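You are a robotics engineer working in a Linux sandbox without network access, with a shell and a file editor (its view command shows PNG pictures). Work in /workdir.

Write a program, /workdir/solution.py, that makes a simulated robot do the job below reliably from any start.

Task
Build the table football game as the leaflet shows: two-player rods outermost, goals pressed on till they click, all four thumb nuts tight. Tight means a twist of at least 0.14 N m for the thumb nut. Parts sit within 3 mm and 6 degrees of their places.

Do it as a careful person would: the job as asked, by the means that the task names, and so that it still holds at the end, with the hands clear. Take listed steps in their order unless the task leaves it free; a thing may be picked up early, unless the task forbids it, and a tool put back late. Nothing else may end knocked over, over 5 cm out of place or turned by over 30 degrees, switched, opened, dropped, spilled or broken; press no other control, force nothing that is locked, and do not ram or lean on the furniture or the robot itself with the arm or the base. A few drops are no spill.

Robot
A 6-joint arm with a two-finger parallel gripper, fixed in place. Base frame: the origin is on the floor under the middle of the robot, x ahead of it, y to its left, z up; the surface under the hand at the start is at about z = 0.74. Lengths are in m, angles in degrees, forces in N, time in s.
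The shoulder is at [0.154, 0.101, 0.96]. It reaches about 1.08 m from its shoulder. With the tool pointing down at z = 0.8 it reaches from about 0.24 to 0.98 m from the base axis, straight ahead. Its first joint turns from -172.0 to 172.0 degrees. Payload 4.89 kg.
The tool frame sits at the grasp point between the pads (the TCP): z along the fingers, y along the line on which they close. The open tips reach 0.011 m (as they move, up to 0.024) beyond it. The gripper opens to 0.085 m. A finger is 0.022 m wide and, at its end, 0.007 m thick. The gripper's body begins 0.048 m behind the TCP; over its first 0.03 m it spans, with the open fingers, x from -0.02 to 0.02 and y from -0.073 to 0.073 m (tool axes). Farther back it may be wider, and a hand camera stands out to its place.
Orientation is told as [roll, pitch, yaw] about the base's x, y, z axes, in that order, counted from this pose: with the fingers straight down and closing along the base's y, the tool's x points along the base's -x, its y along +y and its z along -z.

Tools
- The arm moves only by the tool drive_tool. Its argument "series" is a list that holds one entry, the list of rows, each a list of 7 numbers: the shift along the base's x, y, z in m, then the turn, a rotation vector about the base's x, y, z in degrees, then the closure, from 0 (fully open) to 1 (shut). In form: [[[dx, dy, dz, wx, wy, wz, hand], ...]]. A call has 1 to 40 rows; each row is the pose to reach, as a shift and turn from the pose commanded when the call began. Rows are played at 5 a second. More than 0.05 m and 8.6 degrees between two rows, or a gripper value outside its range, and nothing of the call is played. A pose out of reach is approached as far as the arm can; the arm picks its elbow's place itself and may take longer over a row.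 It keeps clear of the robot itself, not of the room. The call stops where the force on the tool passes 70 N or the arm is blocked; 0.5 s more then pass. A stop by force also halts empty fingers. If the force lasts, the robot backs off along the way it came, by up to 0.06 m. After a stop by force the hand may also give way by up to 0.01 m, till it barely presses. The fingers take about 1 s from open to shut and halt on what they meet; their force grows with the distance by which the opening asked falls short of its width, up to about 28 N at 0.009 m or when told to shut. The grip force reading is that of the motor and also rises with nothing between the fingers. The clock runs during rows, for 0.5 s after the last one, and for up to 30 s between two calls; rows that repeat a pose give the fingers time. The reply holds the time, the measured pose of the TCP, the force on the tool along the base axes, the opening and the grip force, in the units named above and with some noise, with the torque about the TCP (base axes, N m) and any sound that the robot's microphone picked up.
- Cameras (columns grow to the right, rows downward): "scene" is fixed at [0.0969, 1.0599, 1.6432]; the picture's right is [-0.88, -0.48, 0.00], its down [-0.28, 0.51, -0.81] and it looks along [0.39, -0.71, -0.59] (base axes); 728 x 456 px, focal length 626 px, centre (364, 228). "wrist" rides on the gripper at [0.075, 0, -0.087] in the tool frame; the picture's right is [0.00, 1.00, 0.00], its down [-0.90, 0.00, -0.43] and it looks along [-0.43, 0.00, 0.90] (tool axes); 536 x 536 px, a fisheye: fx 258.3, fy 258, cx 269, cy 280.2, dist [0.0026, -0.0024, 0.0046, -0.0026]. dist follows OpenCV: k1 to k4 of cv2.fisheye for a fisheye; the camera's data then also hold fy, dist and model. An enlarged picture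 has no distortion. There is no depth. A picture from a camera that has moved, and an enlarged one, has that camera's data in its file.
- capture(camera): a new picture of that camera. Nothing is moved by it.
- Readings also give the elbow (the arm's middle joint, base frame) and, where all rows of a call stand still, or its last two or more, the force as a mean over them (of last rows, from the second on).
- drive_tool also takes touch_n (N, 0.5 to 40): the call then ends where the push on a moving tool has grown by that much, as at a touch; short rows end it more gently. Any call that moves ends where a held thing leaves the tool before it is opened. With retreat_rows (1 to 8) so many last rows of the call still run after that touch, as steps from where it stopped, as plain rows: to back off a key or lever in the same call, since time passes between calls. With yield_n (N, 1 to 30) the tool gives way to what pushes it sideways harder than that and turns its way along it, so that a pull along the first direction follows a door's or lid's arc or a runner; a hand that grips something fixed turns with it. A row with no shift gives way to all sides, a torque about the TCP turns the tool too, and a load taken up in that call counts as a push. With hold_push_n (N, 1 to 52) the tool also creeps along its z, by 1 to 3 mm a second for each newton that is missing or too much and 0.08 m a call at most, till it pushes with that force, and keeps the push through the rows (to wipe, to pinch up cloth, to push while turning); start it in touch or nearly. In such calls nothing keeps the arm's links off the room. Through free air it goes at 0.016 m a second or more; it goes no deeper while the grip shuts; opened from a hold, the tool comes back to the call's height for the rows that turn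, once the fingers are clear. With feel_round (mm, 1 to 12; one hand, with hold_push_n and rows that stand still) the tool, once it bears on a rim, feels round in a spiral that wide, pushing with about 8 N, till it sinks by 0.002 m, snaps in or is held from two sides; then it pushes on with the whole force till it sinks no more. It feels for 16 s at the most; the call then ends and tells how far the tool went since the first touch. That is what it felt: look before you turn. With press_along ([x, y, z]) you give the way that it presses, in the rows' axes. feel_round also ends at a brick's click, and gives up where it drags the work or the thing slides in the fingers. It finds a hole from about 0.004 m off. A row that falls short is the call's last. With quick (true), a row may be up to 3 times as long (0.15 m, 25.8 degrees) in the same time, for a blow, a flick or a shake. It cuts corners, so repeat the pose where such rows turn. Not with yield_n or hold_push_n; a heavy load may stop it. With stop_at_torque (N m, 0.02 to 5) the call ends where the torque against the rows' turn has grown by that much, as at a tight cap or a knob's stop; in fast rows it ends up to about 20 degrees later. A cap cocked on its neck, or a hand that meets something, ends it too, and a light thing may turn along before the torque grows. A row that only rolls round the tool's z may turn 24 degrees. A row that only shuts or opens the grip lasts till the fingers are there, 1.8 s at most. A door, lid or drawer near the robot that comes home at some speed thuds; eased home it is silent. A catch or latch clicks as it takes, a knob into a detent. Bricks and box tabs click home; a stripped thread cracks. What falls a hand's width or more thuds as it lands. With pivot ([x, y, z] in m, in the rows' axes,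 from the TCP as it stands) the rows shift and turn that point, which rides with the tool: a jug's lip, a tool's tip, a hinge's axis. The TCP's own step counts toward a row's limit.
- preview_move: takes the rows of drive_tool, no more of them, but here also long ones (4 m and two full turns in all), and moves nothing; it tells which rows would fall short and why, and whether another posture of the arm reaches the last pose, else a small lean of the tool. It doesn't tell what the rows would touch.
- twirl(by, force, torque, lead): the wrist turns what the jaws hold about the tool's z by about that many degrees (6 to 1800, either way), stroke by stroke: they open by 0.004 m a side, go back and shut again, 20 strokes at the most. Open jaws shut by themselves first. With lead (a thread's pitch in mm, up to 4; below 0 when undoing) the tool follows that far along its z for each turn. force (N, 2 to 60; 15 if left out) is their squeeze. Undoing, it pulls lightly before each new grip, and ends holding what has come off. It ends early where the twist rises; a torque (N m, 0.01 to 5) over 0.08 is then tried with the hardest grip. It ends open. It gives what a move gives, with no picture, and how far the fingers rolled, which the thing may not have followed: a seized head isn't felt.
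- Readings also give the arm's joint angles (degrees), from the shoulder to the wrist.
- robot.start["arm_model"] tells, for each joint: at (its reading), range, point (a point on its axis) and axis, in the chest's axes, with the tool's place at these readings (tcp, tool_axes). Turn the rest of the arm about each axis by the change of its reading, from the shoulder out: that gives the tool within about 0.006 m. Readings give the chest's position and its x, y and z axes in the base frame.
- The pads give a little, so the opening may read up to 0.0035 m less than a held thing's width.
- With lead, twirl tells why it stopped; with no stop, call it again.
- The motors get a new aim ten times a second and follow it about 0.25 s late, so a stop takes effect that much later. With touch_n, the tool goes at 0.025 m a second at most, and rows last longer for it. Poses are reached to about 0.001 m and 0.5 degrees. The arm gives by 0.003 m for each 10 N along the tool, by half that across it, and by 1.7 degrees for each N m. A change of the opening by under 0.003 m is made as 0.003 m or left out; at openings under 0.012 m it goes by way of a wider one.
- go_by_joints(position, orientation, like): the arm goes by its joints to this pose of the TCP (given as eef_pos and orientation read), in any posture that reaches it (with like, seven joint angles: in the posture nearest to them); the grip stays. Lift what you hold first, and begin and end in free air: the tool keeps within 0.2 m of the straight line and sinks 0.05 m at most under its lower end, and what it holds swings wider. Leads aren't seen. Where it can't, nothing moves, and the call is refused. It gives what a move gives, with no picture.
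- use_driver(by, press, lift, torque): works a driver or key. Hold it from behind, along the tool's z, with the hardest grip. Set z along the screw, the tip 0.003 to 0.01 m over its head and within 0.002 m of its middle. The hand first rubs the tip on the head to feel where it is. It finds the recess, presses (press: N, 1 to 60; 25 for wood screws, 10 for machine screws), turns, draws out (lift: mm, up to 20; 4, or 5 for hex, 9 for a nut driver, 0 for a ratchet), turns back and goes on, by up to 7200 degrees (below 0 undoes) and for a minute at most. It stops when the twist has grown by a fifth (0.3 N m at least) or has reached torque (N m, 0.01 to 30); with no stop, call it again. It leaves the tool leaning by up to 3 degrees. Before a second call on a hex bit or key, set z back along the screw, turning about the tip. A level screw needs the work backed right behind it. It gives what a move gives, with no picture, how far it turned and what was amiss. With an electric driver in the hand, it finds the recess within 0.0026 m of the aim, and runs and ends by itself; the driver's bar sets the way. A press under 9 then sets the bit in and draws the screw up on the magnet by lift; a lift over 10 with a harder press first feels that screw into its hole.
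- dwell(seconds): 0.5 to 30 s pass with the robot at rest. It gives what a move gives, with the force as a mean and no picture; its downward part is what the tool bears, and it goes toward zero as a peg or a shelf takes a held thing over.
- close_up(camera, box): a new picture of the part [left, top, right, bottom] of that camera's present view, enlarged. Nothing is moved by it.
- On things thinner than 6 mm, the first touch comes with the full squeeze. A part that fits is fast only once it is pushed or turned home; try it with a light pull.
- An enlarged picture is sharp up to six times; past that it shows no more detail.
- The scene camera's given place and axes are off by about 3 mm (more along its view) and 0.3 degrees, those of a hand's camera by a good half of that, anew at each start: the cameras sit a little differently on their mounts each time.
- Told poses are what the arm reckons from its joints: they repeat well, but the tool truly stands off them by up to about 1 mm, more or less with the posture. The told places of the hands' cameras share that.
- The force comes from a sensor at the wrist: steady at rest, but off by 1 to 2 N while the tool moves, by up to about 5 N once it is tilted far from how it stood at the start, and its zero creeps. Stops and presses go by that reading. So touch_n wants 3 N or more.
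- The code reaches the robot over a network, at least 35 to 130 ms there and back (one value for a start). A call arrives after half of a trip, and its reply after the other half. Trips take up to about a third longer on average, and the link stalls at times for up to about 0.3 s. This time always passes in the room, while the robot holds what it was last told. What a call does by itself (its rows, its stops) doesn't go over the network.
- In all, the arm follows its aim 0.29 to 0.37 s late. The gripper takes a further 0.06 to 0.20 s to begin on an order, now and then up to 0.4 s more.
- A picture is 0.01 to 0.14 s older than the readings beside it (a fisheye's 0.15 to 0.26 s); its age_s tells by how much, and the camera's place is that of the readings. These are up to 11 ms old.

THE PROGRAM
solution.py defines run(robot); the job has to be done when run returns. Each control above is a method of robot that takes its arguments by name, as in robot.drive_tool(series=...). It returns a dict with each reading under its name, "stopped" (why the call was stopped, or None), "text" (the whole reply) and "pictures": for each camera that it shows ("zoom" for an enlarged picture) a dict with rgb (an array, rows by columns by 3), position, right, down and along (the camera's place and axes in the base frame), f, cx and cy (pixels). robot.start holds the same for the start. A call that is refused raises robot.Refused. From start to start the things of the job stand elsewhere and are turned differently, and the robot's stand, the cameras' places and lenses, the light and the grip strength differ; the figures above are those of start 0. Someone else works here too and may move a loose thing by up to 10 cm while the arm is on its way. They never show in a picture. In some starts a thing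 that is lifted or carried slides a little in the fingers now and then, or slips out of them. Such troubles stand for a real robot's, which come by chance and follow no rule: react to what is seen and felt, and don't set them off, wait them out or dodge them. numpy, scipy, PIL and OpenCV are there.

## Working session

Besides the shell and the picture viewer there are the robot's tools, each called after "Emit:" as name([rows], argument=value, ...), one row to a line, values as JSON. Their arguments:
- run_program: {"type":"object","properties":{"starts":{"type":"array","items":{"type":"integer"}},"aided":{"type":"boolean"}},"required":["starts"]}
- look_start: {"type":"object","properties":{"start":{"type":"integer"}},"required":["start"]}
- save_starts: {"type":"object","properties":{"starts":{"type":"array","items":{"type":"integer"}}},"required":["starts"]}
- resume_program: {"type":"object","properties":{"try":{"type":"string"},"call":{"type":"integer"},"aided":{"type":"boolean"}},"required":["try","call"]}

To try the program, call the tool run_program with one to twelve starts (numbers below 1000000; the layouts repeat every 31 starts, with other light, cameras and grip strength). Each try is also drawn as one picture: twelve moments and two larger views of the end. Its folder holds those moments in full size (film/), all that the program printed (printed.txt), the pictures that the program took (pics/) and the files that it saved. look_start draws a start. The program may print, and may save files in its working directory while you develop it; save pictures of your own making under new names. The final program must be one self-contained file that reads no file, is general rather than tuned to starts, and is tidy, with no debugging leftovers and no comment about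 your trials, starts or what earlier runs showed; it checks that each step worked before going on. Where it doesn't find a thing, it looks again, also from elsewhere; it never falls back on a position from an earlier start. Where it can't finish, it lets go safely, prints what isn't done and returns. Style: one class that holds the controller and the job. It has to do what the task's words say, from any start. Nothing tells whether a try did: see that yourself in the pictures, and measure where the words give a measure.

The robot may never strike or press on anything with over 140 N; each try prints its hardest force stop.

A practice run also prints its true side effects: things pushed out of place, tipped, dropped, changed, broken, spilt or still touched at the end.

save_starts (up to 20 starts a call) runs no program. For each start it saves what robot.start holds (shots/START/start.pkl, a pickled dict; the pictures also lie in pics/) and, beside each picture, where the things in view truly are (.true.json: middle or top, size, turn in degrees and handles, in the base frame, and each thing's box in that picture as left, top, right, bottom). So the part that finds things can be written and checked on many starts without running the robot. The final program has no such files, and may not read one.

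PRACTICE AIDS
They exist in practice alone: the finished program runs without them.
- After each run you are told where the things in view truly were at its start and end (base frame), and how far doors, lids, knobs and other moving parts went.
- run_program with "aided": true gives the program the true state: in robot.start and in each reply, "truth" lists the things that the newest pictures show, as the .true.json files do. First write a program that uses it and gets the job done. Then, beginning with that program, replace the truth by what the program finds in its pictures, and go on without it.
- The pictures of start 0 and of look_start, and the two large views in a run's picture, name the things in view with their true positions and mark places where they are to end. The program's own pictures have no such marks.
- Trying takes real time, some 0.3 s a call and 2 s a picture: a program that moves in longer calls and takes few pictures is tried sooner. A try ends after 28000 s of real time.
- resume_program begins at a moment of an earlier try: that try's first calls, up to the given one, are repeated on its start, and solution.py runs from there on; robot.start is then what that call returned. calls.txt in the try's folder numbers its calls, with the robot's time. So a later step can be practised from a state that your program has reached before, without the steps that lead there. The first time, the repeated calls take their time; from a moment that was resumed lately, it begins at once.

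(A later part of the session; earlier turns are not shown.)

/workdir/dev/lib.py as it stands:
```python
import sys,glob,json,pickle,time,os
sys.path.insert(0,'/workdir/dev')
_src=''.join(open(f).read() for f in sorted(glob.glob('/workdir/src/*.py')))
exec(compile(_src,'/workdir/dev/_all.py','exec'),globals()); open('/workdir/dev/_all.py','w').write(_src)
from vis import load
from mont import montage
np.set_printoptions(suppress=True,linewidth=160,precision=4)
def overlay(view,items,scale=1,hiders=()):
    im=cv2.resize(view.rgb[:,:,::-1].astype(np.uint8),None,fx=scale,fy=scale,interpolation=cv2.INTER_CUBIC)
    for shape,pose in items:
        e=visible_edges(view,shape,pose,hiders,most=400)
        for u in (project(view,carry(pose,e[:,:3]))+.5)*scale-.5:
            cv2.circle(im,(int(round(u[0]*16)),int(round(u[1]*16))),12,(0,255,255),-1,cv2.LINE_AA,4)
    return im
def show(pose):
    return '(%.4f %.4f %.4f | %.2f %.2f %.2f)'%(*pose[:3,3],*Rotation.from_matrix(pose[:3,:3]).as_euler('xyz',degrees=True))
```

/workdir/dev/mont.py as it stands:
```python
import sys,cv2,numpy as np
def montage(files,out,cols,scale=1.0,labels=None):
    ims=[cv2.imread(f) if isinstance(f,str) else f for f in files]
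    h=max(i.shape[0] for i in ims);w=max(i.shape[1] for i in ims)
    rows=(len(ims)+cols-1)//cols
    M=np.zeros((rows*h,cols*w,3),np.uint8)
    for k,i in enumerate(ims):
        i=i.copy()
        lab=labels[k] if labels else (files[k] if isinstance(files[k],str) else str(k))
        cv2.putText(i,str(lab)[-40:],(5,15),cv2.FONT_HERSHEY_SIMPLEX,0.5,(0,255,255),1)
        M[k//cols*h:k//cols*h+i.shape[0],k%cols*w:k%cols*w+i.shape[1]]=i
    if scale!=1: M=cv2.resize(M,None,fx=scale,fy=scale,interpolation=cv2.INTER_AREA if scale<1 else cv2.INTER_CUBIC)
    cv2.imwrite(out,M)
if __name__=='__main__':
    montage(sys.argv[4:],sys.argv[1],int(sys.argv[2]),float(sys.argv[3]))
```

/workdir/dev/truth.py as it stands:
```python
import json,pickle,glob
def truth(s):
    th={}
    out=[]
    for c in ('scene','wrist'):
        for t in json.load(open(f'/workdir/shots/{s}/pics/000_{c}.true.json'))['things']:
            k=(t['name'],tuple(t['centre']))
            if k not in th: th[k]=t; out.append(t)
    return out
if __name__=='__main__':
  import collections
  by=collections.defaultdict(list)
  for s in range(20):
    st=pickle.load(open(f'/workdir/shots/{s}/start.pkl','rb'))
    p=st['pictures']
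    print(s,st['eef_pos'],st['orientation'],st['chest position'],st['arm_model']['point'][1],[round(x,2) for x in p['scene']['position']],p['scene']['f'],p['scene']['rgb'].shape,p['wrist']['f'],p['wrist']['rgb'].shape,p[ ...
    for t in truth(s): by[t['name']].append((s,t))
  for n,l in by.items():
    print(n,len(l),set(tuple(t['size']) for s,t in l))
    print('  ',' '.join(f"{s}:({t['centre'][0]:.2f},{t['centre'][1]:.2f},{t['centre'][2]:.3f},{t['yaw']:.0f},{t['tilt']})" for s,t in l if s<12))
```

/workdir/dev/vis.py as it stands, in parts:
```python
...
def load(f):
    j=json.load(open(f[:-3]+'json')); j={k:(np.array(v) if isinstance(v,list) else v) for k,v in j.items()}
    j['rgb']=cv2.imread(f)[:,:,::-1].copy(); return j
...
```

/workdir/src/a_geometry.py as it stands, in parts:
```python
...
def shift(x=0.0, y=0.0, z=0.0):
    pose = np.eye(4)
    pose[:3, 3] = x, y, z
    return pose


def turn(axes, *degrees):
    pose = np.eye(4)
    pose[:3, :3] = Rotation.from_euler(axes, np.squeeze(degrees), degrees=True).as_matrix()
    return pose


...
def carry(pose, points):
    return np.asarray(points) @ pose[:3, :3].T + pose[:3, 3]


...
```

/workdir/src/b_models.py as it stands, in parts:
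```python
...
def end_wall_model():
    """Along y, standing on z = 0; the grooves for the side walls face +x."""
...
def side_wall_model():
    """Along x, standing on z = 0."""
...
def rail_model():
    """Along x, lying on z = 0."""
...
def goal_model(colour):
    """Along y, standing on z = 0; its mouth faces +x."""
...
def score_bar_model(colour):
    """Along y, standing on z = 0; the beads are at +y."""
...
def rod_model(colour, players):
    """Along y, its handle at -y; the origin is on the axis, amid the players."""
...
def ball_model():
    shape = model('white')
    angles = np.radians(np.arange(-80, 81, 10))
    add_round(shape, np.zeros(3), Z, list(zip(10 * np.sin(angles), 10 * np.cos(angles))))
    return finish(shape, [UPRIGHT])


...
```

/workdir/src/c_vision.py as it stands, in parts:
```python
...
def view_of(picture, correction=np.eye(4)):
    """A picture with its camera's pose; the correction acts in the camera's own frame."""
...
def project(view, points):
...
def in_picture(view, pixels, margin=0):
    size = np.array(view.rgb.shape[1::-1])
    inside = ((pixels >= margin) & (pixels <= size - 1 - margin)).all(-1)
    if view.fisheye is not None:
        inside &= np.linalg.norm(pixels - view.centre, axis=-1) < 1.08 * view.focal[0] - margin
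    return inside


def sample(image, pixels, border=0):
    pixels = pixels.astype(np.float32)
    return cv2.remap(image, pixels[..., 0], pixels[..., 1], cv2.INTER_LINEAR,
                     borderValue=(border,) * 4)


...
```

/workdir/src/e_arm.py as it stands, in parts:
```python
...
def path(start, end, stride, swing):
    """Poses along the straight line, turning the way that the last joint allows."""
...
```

View /workdir/start0/pics/000_scene.png

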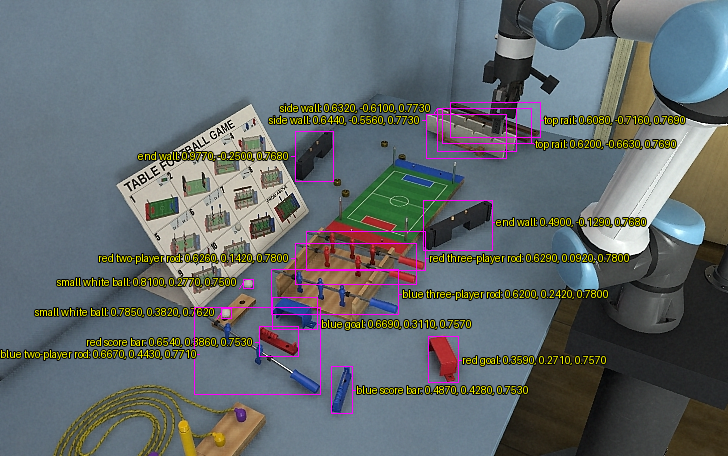

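```bash
cd /workdir; ls runs/009_start1/pics; cat dev/vis.py | head -20; python dev/mont.py dev/m1.png 4 0.85 runs/009_start1/pics/00[1-8]*.png; python dev/truth.py | cut -c1-900
```

```text
000_scene.json
000_scene.png
000_wrist.json
000_wrist.png
003_wrist.json
003_wrist.png
006_wrist.json
006_wrist.png
008_wrist.json
008_wrist.png
010_wrist.json
010_wrist.png
013_zoom.json
013_zoom.png
015_zoom.json
015_zoom.png
017_zoom.json
017_zoom.png
020_zoom.json
020_zoom.png
import numpy as np, cv2, json, glob
from scipy.spatial.transform import Rotation as Rot
def load(f):
    j=json.load(open(f[:-3]+'json')); j={k:(np.array(v) if isinstance(v,list) else v) for k,v in j.items()}
    j['rgb']=cv2.imread(f)[:,:,::-1].copy(); return j
class V:
    def __init__(s,pic):
        if isinstance(pic,str): pic=load(pic)
        s.pic=pic; s.rgb=pic['rgb']; s.c=np.array(pic['position'],float)
        M=np.array([pic['right'],pic['down'],pic['along']]).T
        U,_,W=np.linalg.svd(M); s.R=U@W
        s.f=pic['f']; s.fy=pic.get('fy',s.f); s.cx=pic['cx']; s.cy=pic['cy']; s.k=pic.get('dist')
    def proj(s,P,c=None,R=None):
        q=(np.asarray(P)-(s.c if c is None else c))@(s.R if R is None else R)
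        if s.k is None: x=q[...,:2]/q[...,2:]
        else:
            r=np.hypot(q[...,0],q[...,1]); t=np.arctan2(r,q[...,2]); k=s.k
            x=q[...,:2]*(t*(1+k[0]*t**2+k[1]*t**4+k[2]*t**6+k[3]*t**8)/np.maximum(r,1e-9))[...,None]
        return x*[s.f,s.fy]+[s.cx-OFF,s.cy-OFF]
    def rect(s,o,ex,ey,xr,yr,res):
0 [0.4212, -0.1519, 1.0441] [0.1, 0.0, 0.0] [0.0001, 0.0001, 0.96] [0.1539, 0.1012, 0.0] [np.float64(0.1), np.float64(1.06), np.float64(1.64)] 626.4 (456, 728, 3) 258.3 (536, 536, 3) fisheye
1 [0.5707, 0.1325, 1.0659] [0.0, 0.1, -0.1] [0.0, -0.0002, 0.9601] [0.0603, 0.138, 0.0] [np.float64(0.26), np.float64(0.83), np.float64(1.47)] 599.9 (456, 728, 3) 258.3 (536, 536, 3) fisheye
2 [0.61, 0.161, 1.0103] [0.0, 0.0, 0.0] [-0.0002, -0.0002, 0.9601] [0.0533, 0.1378, 0.0] [np.float64(0.31), np.float64(1.09), np.float64(1.7)] 626.4 (456, 728, 3) 258.3 (536, 536, 3) fisheye
3 [0.6146, -0.0995, 1.0019] [0.0, 0.0, 0.0] [0.0001, 0.0, 0.9599] [0.116, 0.1261, 0.0] [np.float64(-0.06), np.float64(-0.82), np.float64(1.52)] 475.7 (456, 728, 3) 258.3 (536, 536, 3) fisheye
4 [0.2952, 0.4837, 1.0392] [0.0, 0.0, 0.0] [0.0001, 0.0002, 0.96] [-0.0452, 0.0893, 0.0] [np.float64(0.3), np.float64(1.34), np.float64(1.62)] 626.4 (456, 728, 3) 258.3 (536, 536, 3) fisheye
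5 [0.5947, -0.2523, 1.0011] [0.0, -0.1, 0.1] [-0.0001, 0.0, 0.96] [0.1456, 0.1082, 0.0] [np.float64(0.31), np.float64(0.84), np.float64(1.56)] 459.2 (456, 728, 3) 258.3 (536, 536, 3) fisheye
6 [0.5763, -0.0803, 1.0711] [0.0, 0.0, 0.0] [-0.0, -0.0002, 0.9601] [0.1155, 0.1264, 0.0] [np.float64(0.19), np.float64(1.09), np.float64(1.94)] 626.4 (456, 728, 3) 258.3 (536, 536, 3) fisheye
7 [0.4939, -0.3451, 1.018] [0.0, -0.1, -0.1] [0.0001, 0.0001, 0.96] [0.1695, 0.0839, 0.0] [np.float64(-0.11), np.float64(0.85), np.float64(1.64)] 626.4 (456, 728, 3) 258.3 (536, 536, 3) fisheye
8 [0.5547, 0.0793, 1.0808] [0.0, 0.0, 0.0] [0.0, 0.0001, 0.96] [0.0753, 0.1371, 0.0] [np.float64(0.19), np.float64(0.73), np.float64(1.66)] 455.3 (456, 728, 3) 258.3 (536, 536, 3) fisheye
9 [0.4095, -0.1846, 0.9935] [-0.1, 0.0, 0.0] [-0.0, -0.0001, 0.9599] [0.1618, 0.0931, 0.0] [np.float64(0.21), np.float64(0.75), np.float64(1.52)] 525.2 (456, 728, 3) 258.3 (536, 536, 3) fisheye
10 [0.6394, -0.0818, 0.9829] [0.0, -0.1, 0.0] [0.0, -0.0001, 0.96] [0.1101, 0.1286, 0.0] [np.float64(0.08), np.float64(0.62), np.float64(1.74)] 554.3 (456, 728, 3) 258.3 (536, 536, 3) fisheye
11 [0.4879, -0.2386, 1.0105] [0.0, 0.1, 0.0] [0.0001, 0.0002, 0.9599] [0.1576, 0.0976, 0.0] [np.float64(0.15), np.float64(0.72), np.float64(1.48)] 550.0 (456, 728, 3) 258.3 (536, 536, 3) fisheye
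12 [0.5217, -0.1068, 0.9843] [0.0, 0.0, 0.0] [0.0, 0.0001, 0.9601] [0.1277, 0.1202, 0.0] [np.float64(0.09), np.float64(0.79), np.float64(1.65)] 508.3 (456, 728, 3) 258.3 (536, 536, 3) fisheye
13 [0.5318, 0.3141, 1.0191] [0.0, -0.1, 0.0] [-0.0002, -0.0, 0.9599] [0.0128, 0.1297, 0.0] [np.float64(0.11), np.float64(-0.78), np.float64(1.6)] 373.6 (456, 728, 3) 258.3 (536, 536, 3) fisheye
14 [0.4157, -0.2374, 1.0292] [0.0, 0.0, 0.0] [-0.0001, 0.0, 0.9599] [0.1687, 0.085, 0.0] [np.float64(-0.01), np.float64(0.79), np.float64(1.53)] 562.5 (456, 728, 3) 258.3 (536, 536, 3) fisheye
15 [0.4524, -0.1239, 0.9862] [-0.1, 0.0, 0.1] [0.0001, -0.0002, 0.96] [0.1421, 0.1109, 0.0] [np.float64(0.17), np.float64(0.63), np.float64(2.1)] 531.9 (456, 728, 3) 258.3 (536, 536, 3) fisheye
16 [0.375, -0.2194, 1.056] [0.1, 0.1, -0.1] [0.0001, -0.0001, 0.9599] [0.1734, 0.0786, 0.0] [np.float64(0.38), np.float64(0.81), np.float64(1.56)] 413.5 (456, 728, 3) 258.3 (536, 536, 3) fisheye
17 [0.5874, -0.0987, 1.0046] [0.0, 0.0, 0.0] [0.0001, 0.0002, 0.9602] [0.1185, 0.125, 0.0] [np.float64(0.35), np.float64(0.92), np.float64(1.52)] 475.8 (456, 728, 3) 258.3 (536, 536, 3) fisheye
18 [0.5531, -0.0985, 1.0667] [0.0, 0.0, 0.0] [-0.0, 0.0001, 0.96] [0.1221, 0.1232, 0.0] [np.float64(0.1), np.float64(0.66), np.float64(1.52)] 441.2 (456, 728, 3) 258.3 (536, 536, 3) fisheye
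19 [0.3403, -0.3084, 1.0861] [0.0, -0.1, 0.0] [-0.0001, -0.0, 0.9599] [0.1866, 0.055, 0.0] [np.float64(0.11), np.float64(0.56), np.float64(1.73)] 456.3 (456, 728, 3) 258.3 (536, 536, 3) fisheye
end wall 40 {(0.022, 0.204, 0.057)}
   0:(0.98,-0.25,0.768,8,0) 0:(0.49,-0.13,0.768,156,0) 1:(0.72,-0.30,0.768,79,0) 1:(0.78,-0.37,0.768,-88,0) 2:(0.58,-0.16,0.768,16,0) 2:(0.72,-0.36,0.768,-97,0) 3:(0.61,-0.46,0.768,72,0) 3:(0.90,-0.54,0.768,29,0) 4:(0.57,-0.20,0.768,91,0) 4:(0.69,-0.26,0.768,-89,0) 5:(0.89,-0.36,0.768,-20,0) 5:(0.43,-0.23,0.768,-168,0) 6:(0.56,-0.29,0.768,89,0) 6:(0.73,-0.34,0.768,-88,0) 7:(0.96,-0.26,0.768,173,0) 7:(0.72,-0.52,0.768,-81,0) 8:(0.63,-0.35,0.768,100,0) 8:(0.80,-0.16,0.768,177,0) 9:(0.52,-0.10,0.768,28,0) 9:(0.98,-0.43,0.768,-67,0) 10:(0.57,-0.19,0.768,5,0) 10:(0.77,-0.33,0.768,-88,0) 11:(0.64,-0.49,0.768,91,0) 11:(0.94,-0.51,0.768,110,0)
side wall 40 {(0.277, 0.008, 0.05)}
   0:(0.64,-0.56,0.773,-13,0) 0:(0.63,-0.61,0.773,-13,0) 1:(0.68,-0.47,0.773,-4,0) 1:(0.67,-0.52,0.773,-4,0) 2:(0.66,-0.47,0.773,-2,0) 2:(0.65,-0.52,0.773,-2,0) 3:(0.61,-0.57,0.773,-6,0) 3:(0.60,-0.62,0.773,-6,0) 4:(0.60,-0.34,0.773,0,0) 4:(0.60,-0.40,0.773,0,0) 5:(0.59,-0.47,0.773,-4,0) 5:(0.58,-0.52,0.773,-4,0) 6:(0.59,-0.43,0.773,0,0) 6:(0.59,-0.48,0.773,0,0) 7:(0.67,-0.61,0.773,-10,0) 7:(0.66,-0.66,0.773,-10,0) 8:(0.66,-0.43,0.773,3,0) 8:(0.66,-0.49,0.773,3,0) 9:(0.61,-0.43,0.773,-3,0) 9:(0.60,-0.49,0.773,-3,0) 10:(0.72,-0.45,0.773,-18,0) 10:(0.71,-0.50,0.773,-18,0) 11:(0.64,-0.58,0.773,-11,0) 11:(0.63,-0.63,0.773,-11,0)
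top rail 40 {(0.312, 0.022, 0.01)}
   0:(0.62,-0.66,0.769,-13,0) 0:(0.61,-0.72,0.769,-13,0) 1:(0.67,-0.58,0.769,-4,0) 1:(0.66,-0.63,0.769,-4,0) 2:(0.65,-0.58,0.769,-2,0) 2:(0.65,-0.63,0.769,-2,0) 3:(0.59,-0.68,0.769,-6,0) 3:(0.59,-0.73,0.769,-6,0) 4:(0.60,-0.45,0.769,0,0) 4:(0.60,-0.50,0.769,0,0) 5:(0.58,-0.57,0.769,-4,0) 5:(0.58,-0.63,0.769,-4,0) 6:(0.59,-0.54,0.769,0,0) 6:(0.59,-0.59,0.769,0,0) 7:(0.65,-0.72,0.769,-10,0) 7:(0.64,-0.77,0.769,-10,0) 8:(0.66,-0.54,0.769,3,0) 8:(0.67,-0.59,0.769,3,0) 9:(0.60,-0.54,0.769,-3,0) 9:(0.60,-0.59,0.769,-3,0) 10:(0.69,-0.55,0.769,-18,0) 10:(0.67,-0.60,0.769,-18,0) 11:(0.62,-0.68,0.769,-11,0) 11:(0.61,-0.74,0.769,-11,0)
red score bar 20 {(0.016, 0.084, 0.026)}
   0:(0.65,0.39,0.753,87,0) 1:(0.49,0.33,0.753,-65,0) 2:(0.80,0.45,0.753,28,0) 3:(0.46,0.25,0.753,110,0) 4:(0.58,0.54,0.753,-60,0) 5:(0.71,0.44,0.753,-9,0) 6:(0.68,0.52,0.753,176,0) 7:(0.56,0.31,0.753,12,0) 8:(0.78,0.57,0.753,-170,0) 9:(0.47,0.15,0.753,-140,0) 10:(0.71,0.53,0.753,-53,0) 11:(0.65,0.45,0.753,93,0)
small white ball 40 {(0.02, 0.02, 0.02)}
   0:(0.81,0.28,0.750,122,0) 0:(0.79,0.38,0.762,-95,0) 1:(0.85,0.39,0.750,70,0) 1:(0.74,0.56,0.750,-177,0) 2:(0.58,0.42,0.750,115,0) 2:(0.82,0.45,0.750,-37,111) 3:(0.68,0.37,0.750,-142,0) 3:(0.57,0.29,0.750,-103,0) 4:(0.61,0.68,0.750,-99,0) 4:(0.72,0.55,0.750,-144,0) 5:(0.70,0.55,0.750,92,0) 5:(0.77,0.54,0.750,120,0) 6:(0.80,0.43,0.762,17,0) 6:(0.80,0.12,0.750,-126,0) 7:(0.72,0.38,0.750,-145,0) 7:(0.76,0.32,0.762,38,0) 8:(0.61,0.50,0.750,53,0) 8:(0.70,0.49,0.750,-146,0) 9:(0.76,0.39,0.750,105,0) 9:(0.77,0.35,0.750,158,0) 10:(0.63,0.60,0.750,-61,0) 10:(0.77,0.59,0.750,-125,0) 11:(0.92,0.46,0.750,-20,0) 11:(0.77,0.41,0.750,-156,0)
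blue score bar 20 {(0.016, 0.084, 0.026)}
   0:(0.49,0.43,0.753,-164,0) 1:(0.50,0.43,0.753,-16,0) 2:(0.70,0.46,0.753,-145,0) 3:(0.52,0.44,0.753,-126,0) 4:(0.47,0.60,0.753,-119,0) 5:(0.39,0.30,0.753,-4,0) 6:(0.46,0.52,0.753,-86,0) 7:(0.42,0.19,0.753,-173,0) 8:(0.51,0.57,0.753,85,0) 9:(0.59,0.45,0.753,174,0) 10:(0.55,0.10,0.753,-145,0) 11:(0.55,0.37,0.753,-68,0)
red two-player rod 20 {(0.018, 0.288, 0.055)}
   0:(0.63,0.14,0.780,-86,0) 1:(0.70,0.25,0.780,-90,0) 2:(0.75,0.20,0.780,-90,0) 3:(0.62,0.09,0.780,-91,0) 4:(0.67,0.35,0.780,-86,0) 5:(0.66,0.24,0.780,-93,0) 6:(0.60,0.45,0.771,93,13) 7:(0.66,0.09,0.780,-84,0) 8:(0.66,0.23,0.780,-89,0) 9:(0.70,0.15,0.780,-90,0) 10:(0.71,0.26,0.780,-87,0) 11:(0.72,0.09,0.780,-80,0)
blue three-player rod 20 {(0.018, 0.288, 0.055)}
   0:(0.62,0.24,0.780,-86,0) 1:(0.70,0.35,0.780,-90,0) 2:(0.75,0.30,0.780,-90,0) 3:(0.62,0.19,0.780,-91,0) 4:(0.67,0.45,0.780,-86,0) 5:(0.66,0.34,0.780,-93,0) 6:(0.67,0.36,0.780,-91,0) 7:(0.65,0.19,0.780,-84,0) 8:(0.66,0.33,0.780,-89,0) 9:(0.70,0.25,0.780,-90,0) 10:(0.70,0.36,0.780,-87,0) 11:(0.70,0.19,0.780,-80,0)
red three-player rod 20 {(0.018, 0.288, 0.055)}
   0:(0.63,0.09,0.780,-86,0) 1:(0.58,0.18,0.768,-99,0) 2:(0.75,0.15,0.780,-90,0) 3:(0.62,0.04,0.780,-91,0) 4:(0.68,0.30,0.780,-86,0) 5:(0.46,0.03,0.768,-16,0) 6:(0.49,0.03,0.768,8,0) 7:(0.66,0.04,0.780,-84,0) 8:(0.48,0.04,0.768,8,0) 9:(0.70,0.10,0.780,-90,0) 10:(0.73,0.20,0.778,-97,3) 11:(0.52,0.14,0.768,-3,0)
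blue two-player rod 20 {(0.018, 0.288, 0.055)}
   0:(0.67,0.44,0.771,-92,13) 1:(0.70,0.30,0.780,-90,0) 2:(0.92,0.37,0.771,0,13) 3:(0.62,0.14,0.780,-91,0) 4:(0.67,0.40,0.780,-86,0) 5:(0.66,0.29,0.780,-93,0) 6:(0.67,0.31,0.780,-91,0) 7:(0.65,0.14,0.780,-84,0) 8:(0.66,0.28,0.780,-89,0) 9:(0.70,0.20,0.780,-90,0) 10:(0.70,0.31,0.780,-87,0) 11:(0.71,0.14,0.780,-80,0)
red goal 20 {(0.032, 0.098, 0.034)}
   0:(0.36,0.27,0.757,43,0) 1:(0.74,0.47,0.757,147,0) 2:(0.53,0.27,0.757,66,0) 3:(0.33,0.29,0.757,70,0) 4:(0.44,0.47,0.757,-148,0) 5:(0.59,0.41,0.757,-88,0) 6:(0.47,0.58,0.757,-111,0) 7:(0.45,0.38,0.757,165,0) 8:(0.43,0.45,0.757,159,0) 9:(0.67,0.33,0.757,-106,0) 10:(0.49,0.35,0.757,-87,0) 11:(0.61,0.31,0.757,-88,0)
blue goal 20 {(0.032, 0.098, 0.034)}
   0:(0.67,0.31,0.757,-88,0) 1:(0.62,0.46,0.757,163,0) 2:(0.75,0.36,0.757,-87,0) 3:(0.65,0.27,0.757,-87,0) 4:(0.51,0.69,0.757,70,0) 5:(0.43,0.45,0.757,-145,0) 6:(0.83,0.62,0.757,122,0) 7:(0.67,0.28,0.757,-104,0) 8:(0.66,0.41,0.757,-84,0) 9:(0.74,0.50,0.757,131,0) 10:(0.89,0.58,0.757,135,0) 11:(0.73,0.31,0.757,-24,0)
```

```bash
cd /workdir; python dev/mont.py dev/m1.png 4 0.9 runs/009_start1/pics/003_wrist.png runs/009_start1/pics/006_wrist.png runs/009_start1/pics/008_wrist.png runs/009_start1/pics/010_wrist.png runs/009_start1/pics/*zoom.png
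```

```text
(no output)
```

View /workdir/dev/m1.png

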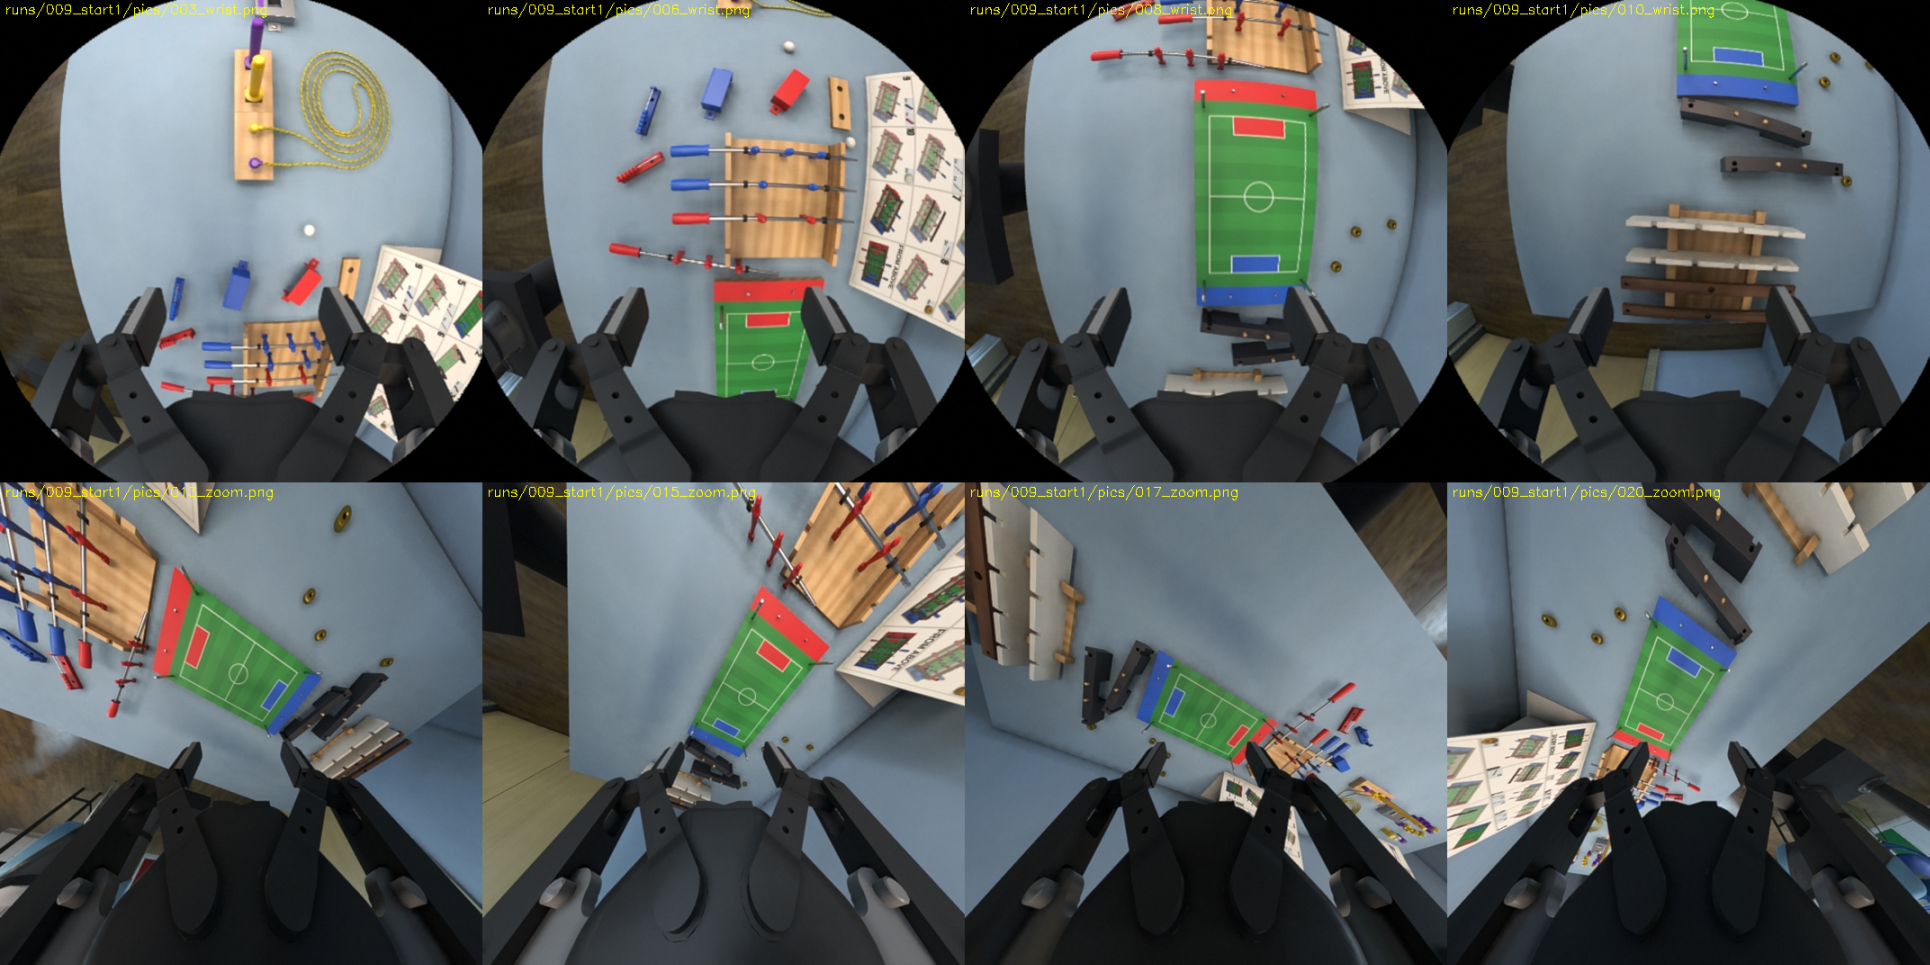

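```bash
cd /workdir; cat runs/009_start1/pics/013_zoom.json; echo; python - <<'E'
import sys; sys.path.insert(0,'dev')
from lib import *
fs=[]
for s in (2,3,4,5,6,7,8,9,10,11,13):
    w=sorted(glob.glob(f'runs/009_start{s}/pics/*wrist.png'))
    fs.append(cv2.imread(w[2])[0:380,60:536])
montage(fs,'dev/m1.png',4,1.0,labels=list((2,3,4,5,6,7,8,9,10,11,13)))
fs=[]
for s in (2,3,4,5,6,7,8,9,10,11,13):
    w=sorted(glob.glob(f'runs/009_start{s}/pics/*wrist.png'))
    fs.append(cv2.imread(w[4])[0:380,60:536])
montage(fs,'dev/m2.png',4,1.0,labels=list((2,3,4,5,6,7,8,9,10,11,13)))
E
```

```text
{"position": [0.7239, -0.0621, 1.0774], "right": [0.4999, -0.8661, -0.0012], "down": [-0.7815, -0.4517, 0.4303], "along": [-0.3733, -0.2142, -0.9027], "f": 125.0, "cx": 267.8, "cy": 267.8, "age_s": 0.215}
```

View /workdir/dev/m1.png

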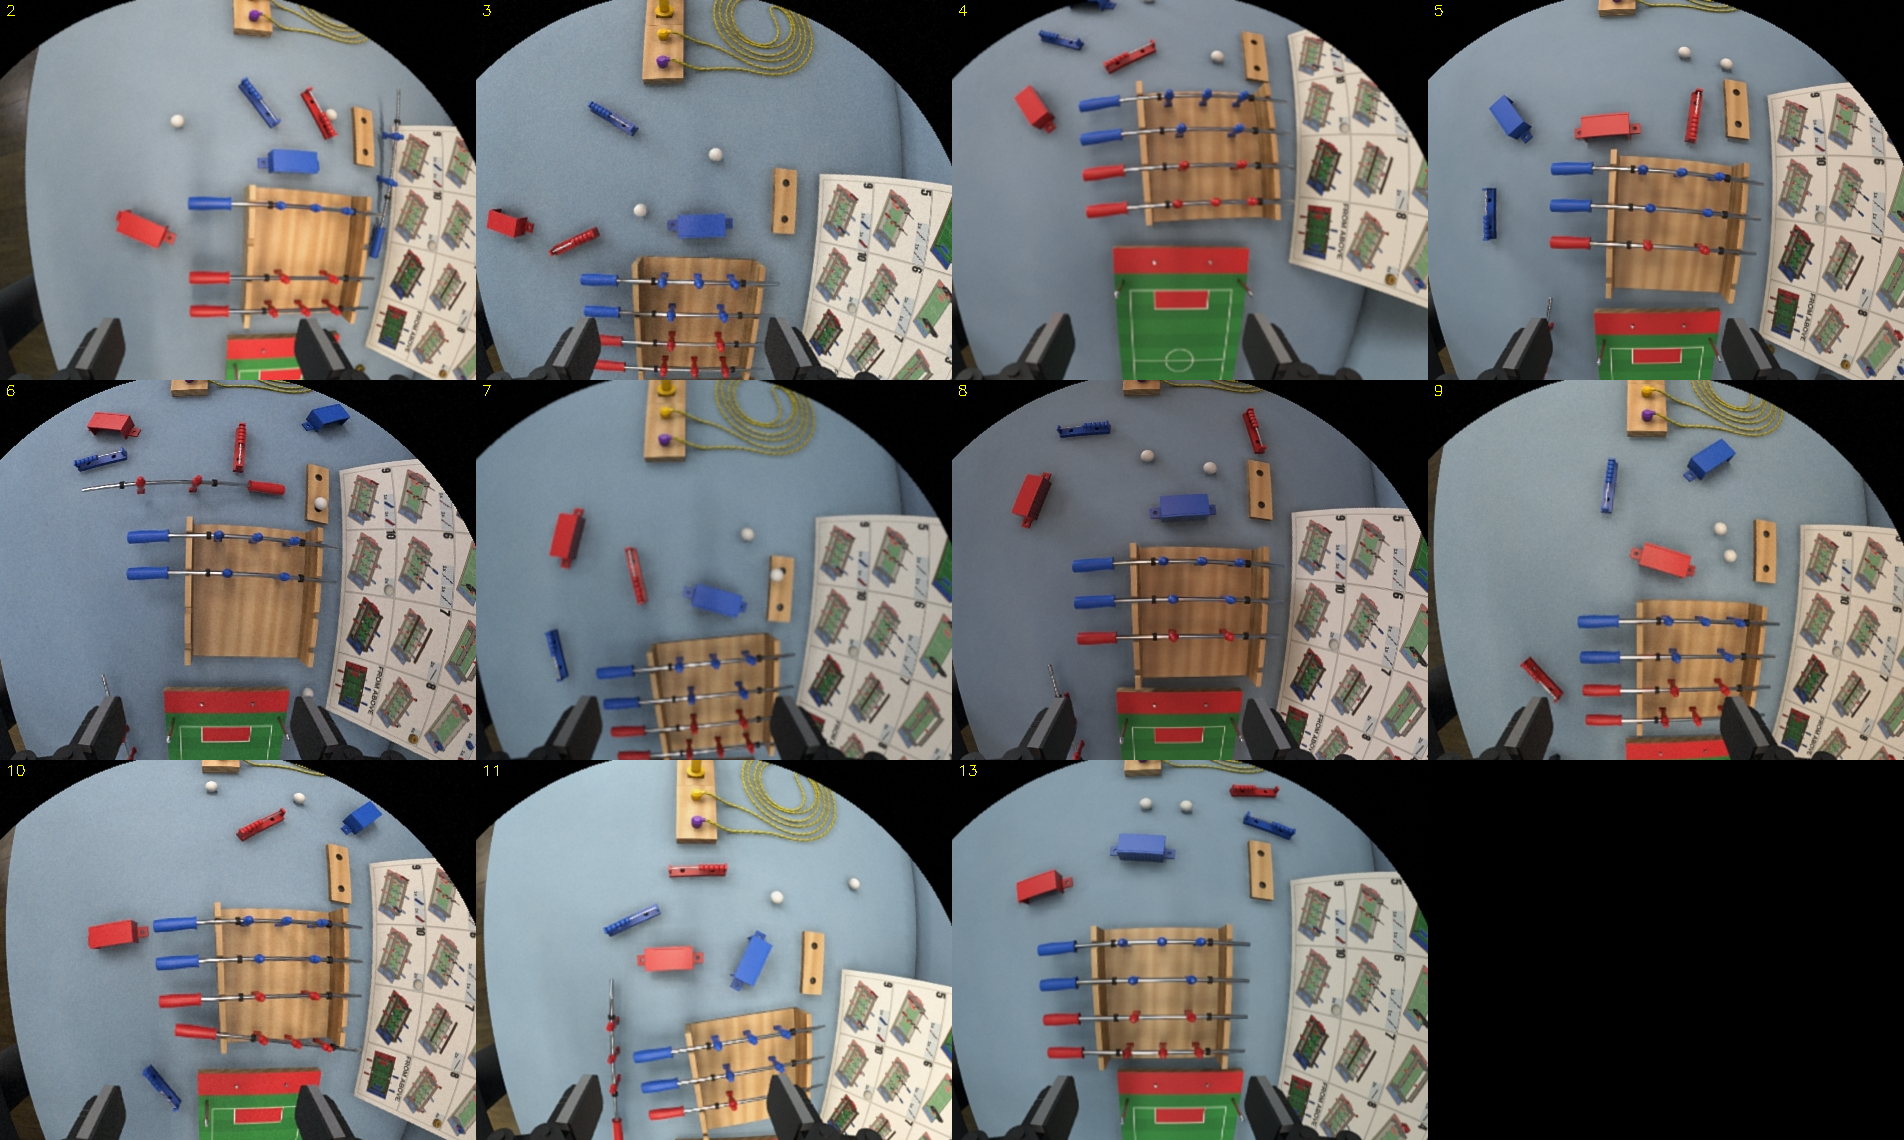

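View /workdir/dev/m2.png

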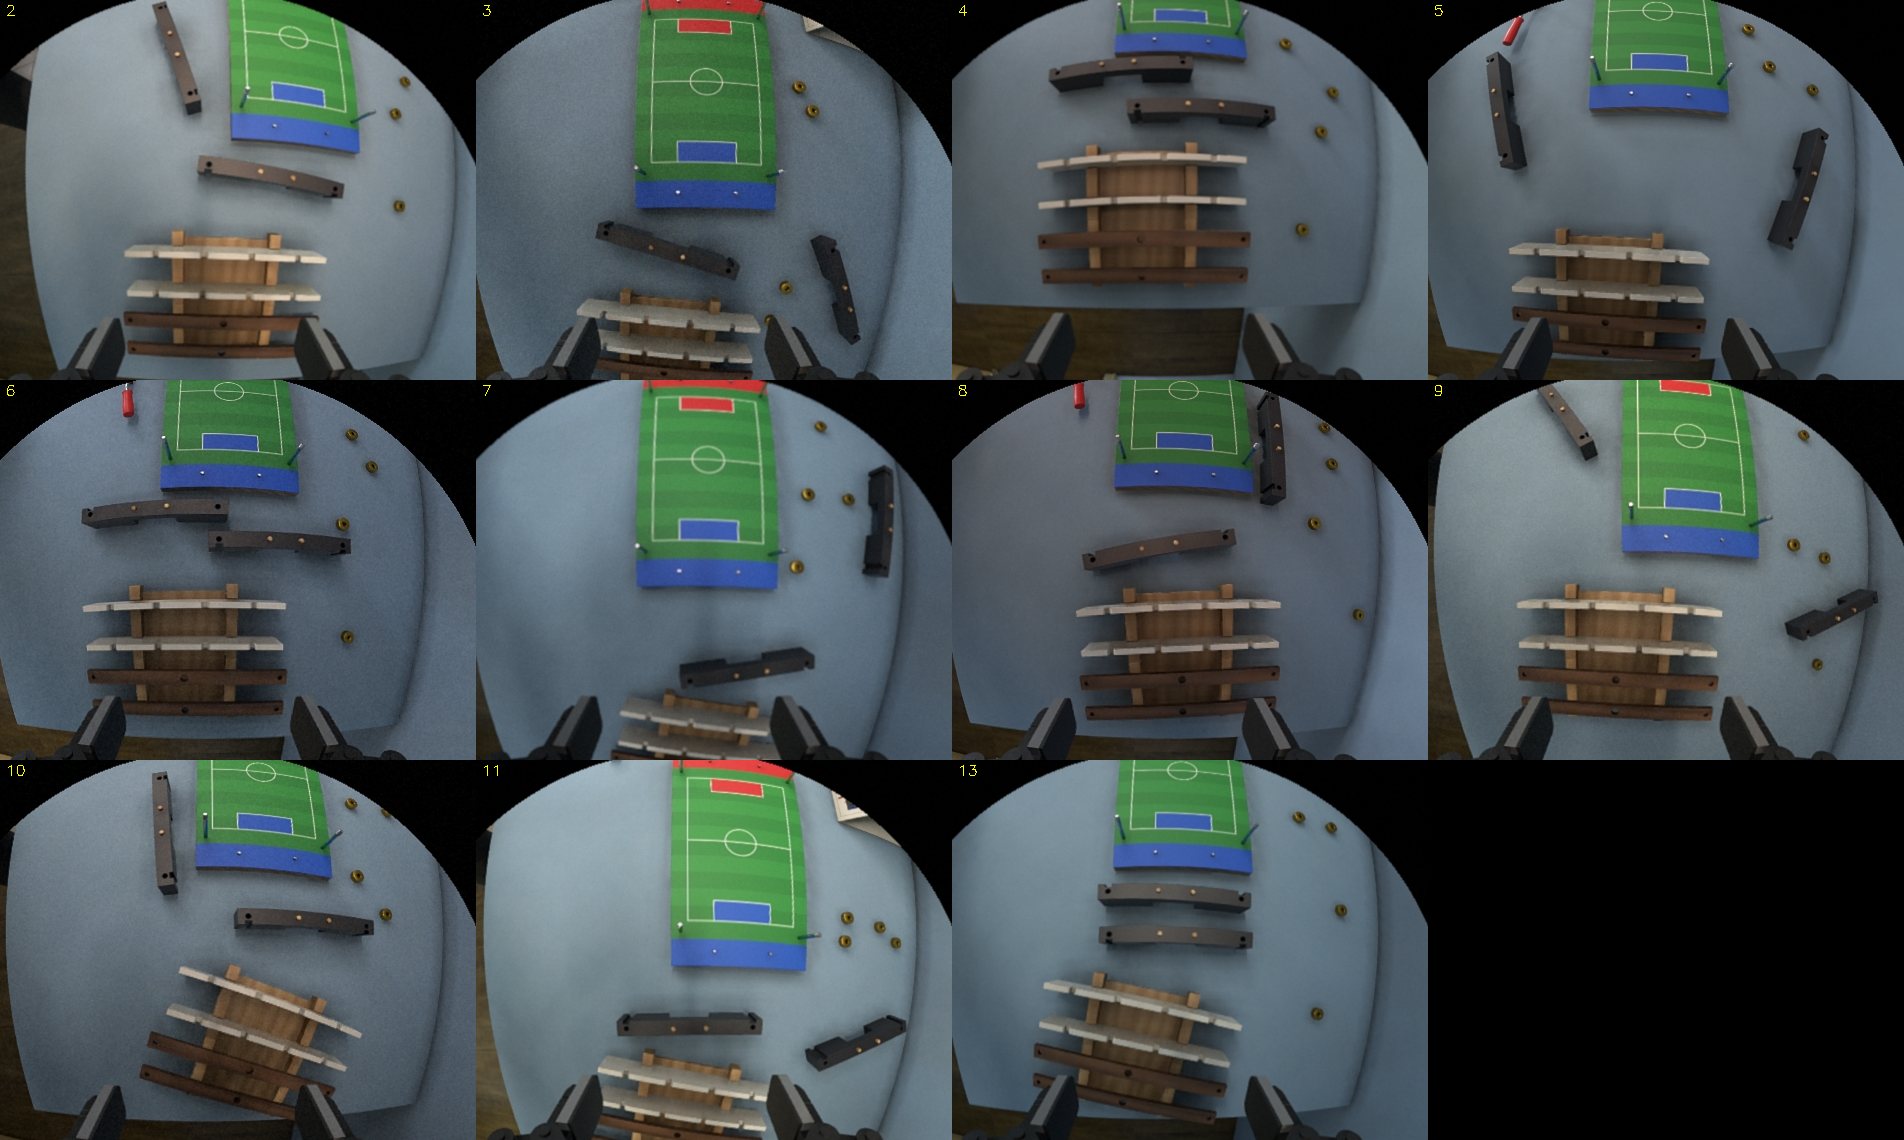

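```bash
cd /workdir; cat > dev/tr.py <<'E'
from lib import *
from truth import truth
M={'end wall':end_wall_model(),'side wall':side_wall_model(),'top rail':rail_model(),'small white ball':ball_model()}
for c in ('red','blue'):
    M[c+' goal']=goal_model(c); M[c+' score bar']=score_bar_model(c)
    M[c+' two-player rod']=rod_model(c,(-38,38)); M[c+' three-player rod']=rod_model(c,(-50,0,50))
def tpose(t):
    m=M[t['name']]
    R=turn('z',t['yaw'])@(turn('x',t['tilt']) if 'rod' in t['name'] else np.eye(4))
    return shift(*t['centre'])@R@shift(*-m.middle)
STARTS=(1,2,3,4,5,6,7,8,9,10,11,13)
def survey(s):
    return [view_of(load(f)) for f in sorted(glob.glob(f'/workdir/runs/009_start{s}/pics/*wrist.png'))[1:]]
E
cat > dev/col.py <<'E'
from tr import *
import collections
D=collections.defaultdict(list)
for s in STARTS:
    tabs=[]
    for v in survey(s):
        g=np.stack(np.meshgrid(np.arange(0.3,1.0,0.01),np.arange(-0.3,0.3,0.01)+v.pose[1,3]-0.05,[0.74]),-1).reshape(-1,3)
        px=project(v,g); ok=in_picture(v,px,5)&(px[:,1]<330)
        c=sample(v.rgb,px[ok][None])[0]
        c=c[(c[:,2]>c[:,0]*1.05)&(c[:,2]<c[:,1]*1.4)]
        tab=np.median(c,0); tabs.append(tab)
        D['table'].append(np.log((c+4)/(tab+4))[::10])
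        for t in truth(s):
            if t['name'] not in M: continue
            m=M[t['name']]; P=tpose(t)
            pts=np.array([so.corners.mean(0)*.5+.5*so.corners[np.random.choice(len(so.corners),3)].mean(0) for so in m.solids if so.coloured for _ in range(10)])
            px=project(v,carry(P,pts)); ok=in_picture(v,px,25)&(px[:,1]<320)
            if ok.any(): D[m.colour+('b' if 'ball' in t['name'] else '')].append(np.log((sample(v.rgb,px[ok][None])[0]+4)/(tab+4)))
    print(s,[t.round().astype(int).tolist() for t in tabs], np.round([np.log(t[[0,2]]/t[1]) for t in tabs],2).tolist())
im=np.full((700,1400,3),255,np.uint8)
col={'table':(200,170,120),'red':(0,0,255),'blue':(255,0,0),'black':(0,0,0),'white':(200,0,200),'whiteb':(0,200,200),'brown':(20,80,140)}
for k,l in D.items():
    a=np.vstack(l); u=a[:,0]-a[:,1]; v=a[:,2]-a[:,1]; L=a[:,1]
    print(k,len(a),np.percentile(u,[5,25,50,75,95]).round(2),np.percentile(v,[5,25,50,75,95]).round(2),np.percentile(L,[5,25,50,75,95]).round(2))
    for x,y,z in zip(u,v,L):
        cv2.circle(im,(int(230+x*200),int(350-y*300)),1,col[k],-1); cv2.circle(im,(int(930+x*200),int(200-z*200)),1,col[k],-1)
cv2.imwrite('/workdir/dev/m1.png',im)
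E
cd dev; python col.py
```

```text
1 [[167, 184, 196], [145, 161, 173], [131, 147, 157], [112, 127, 138]] [[-0.10000000149011612, 0.05999999865889549], [-0.10000000149011612, 0.07000000029802322], [-0.11999999731779099, 0.07000000029802322], [-0.12999999523162842, 0.07999999821186066]]
2 [[158, 169, 176], [143, 154, 161], [138, 148, 154], [123, 134, 139]] [[-0.07000000029802322, 0.03999999910593033], [-0.07000000029802322, 0.05000000074505806], [-0.07000000029802322, 0.03999999910593033], [-0.09000000357627869, 0.029999999329447746]]
3 [[123, 137, 149], [123, 138, 150], [104, 118, 128], [84, 98, 107]] [[-0.10999999940395355, 0.07999999821186066], [-0.11999999731779099, 0.09000000357627869], [-0.12999999523162842, 0.09000000357627869], [-0.15000000596046448, 0.09000000357627869]]
4 [[124, 134, 146], [115, 126, 136], [109, 122, 133], [81, 91, 99]] [[-0.07999999821186066, 0.07999999821186066], [-0.09000000357627869, 0.07999999821186066], [-0.10999999940395355, 0.09000000357627869], [-0.11999999731779099, 0.07999999821186066]]
5 [[120, 133, 143], [120, 135, 146], [99, 111, 121], [86, 98, 107]] [[-0.10000000149011612, 0.07000000029802322], [-0.10999999940395355, 0.07999999821186066], [-0.11999999731779099, 0.09000000357627869], [-0.12999999523162842, 0.09000000357627869]]
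6 [[105, 119, 136], [115, 131, 149], [90, 105, 118], [78, 92, 104]] [[-0.11999999731779099, 0.14000000059604645], [-0.12999999523162842, 0.12999999523162842], [-0.15000000596046448, 0.11999999731779099], [-0.1599999964237213, 0.11999999731779099]]
7 [[135, 156, 171], [113, 133, 146], [107, 127, 142], [90, 112, 121]] [[-0.15000000596046448, 0.09000000357627869], [-0.1599999964237213, 0.10000000149011612], [-0.17000000178813934, 0.10999999940395355], [-0.2199999988079071, 0.07000000029802322]]
8 [[93, 99, 109], [96, 103, 114], [84, 91, 101], [80, 88, 98]] [[-0.05999999865889549, 0.10000000149011612], [-0.07000000029802322, 0.10000000149011612], [-0.07999999821186066, 0.10000000149011612], [-0.10000000149011612, 0.10000000149011612]]
9 [[150, 163, 168], [131, 144, 149], [114, 126, 131], [108, 121, 126]] [[-0.09000000357627869, 0.029999999329447746], [-0.09000000357627869, 0.03999999910593033], [-0.10000000149011612, 0.03999999910593033], [-0.10999999940395355, 0.03999999910593033]]
10 [[132, 148, 160], [133, 149, 161], [102, 117, 126], [92, 105, 114]] [[-0.10999999940395355, 0.07999999821186066], [-0.10999999940395355, 0.07999999821186066], [-0.12999999523162842, 0.07999999821186066], [-0.12999999523162842, 0.09000000357627869]]
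11 [[181, 205, 217], [155, 177, 188], [143, 162, 171], [123, 142, 149]] [[-0.12999999523162842, 0.05999999865889549], [-0.12999999523162842, 0.05999999865889549], [-0.12999999523162842, 0.05000000074505806], [-0.14000000059604645, 0.05000000074505806]]
13 [[115, 134, 146], [124, 144, 156], [104, 127, 137], [92, 112, 123]] [[-0.15000000596046448, 0.07999999821186066], [-0.15000000596046448, 0.07999999821186066], [-0.1899999976158142, 0.07999999821186066], [-0.1899999976158142, 0.10000000149011612]]
table 11196 [-0.03 -0.01  0.    0.02  0.04] [-0.04 -0.01 -0.    0.01  0.03] [-0.31 -0.07  0.    0.06  0.16]
blue 5154 [-0.42 -0.28 -0.13  0.04  0.24] [-0.01  0.23  0.45  0.55  0.62] [-1.03 -0.71 -0.52 -0.3   0.01]
whiteb 355 [0.1  0.14 0.16 0.18 0.19] [-0.17 -0.15 -0.14 -0.12 -0.08] [0.21 0.29 0.35 0.4  0.45]
red 5360 [0.36 0.73 1.04 1.29 1.47] [-0.43 -0.14 -0.09 -0.05  0.  ] [-1.43 -1.13 -0.88 -0.52 -0.06]
black 1828 [0.03 0.11 0.18 0.21 0.25] [-0.15 -0.12 -0.08 -0.02  0.03] [-1.56 -1.1  -0.84 -0.53 -0.26]
white 1135 [0.15 0.17 0.18 0.2  0.23] [-0.23 -0.18 -0.17 -0.15 -0.14] [-0.17  0.2   0.33  0.42  0.52]
brown 81 [0.4  0.42 0.44 0.46 0.48] [-0.44 -0.37 -0.35 -0.32 -0.28] [-0.92 -0.84 -0.75 -0.69 -0.52]
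```

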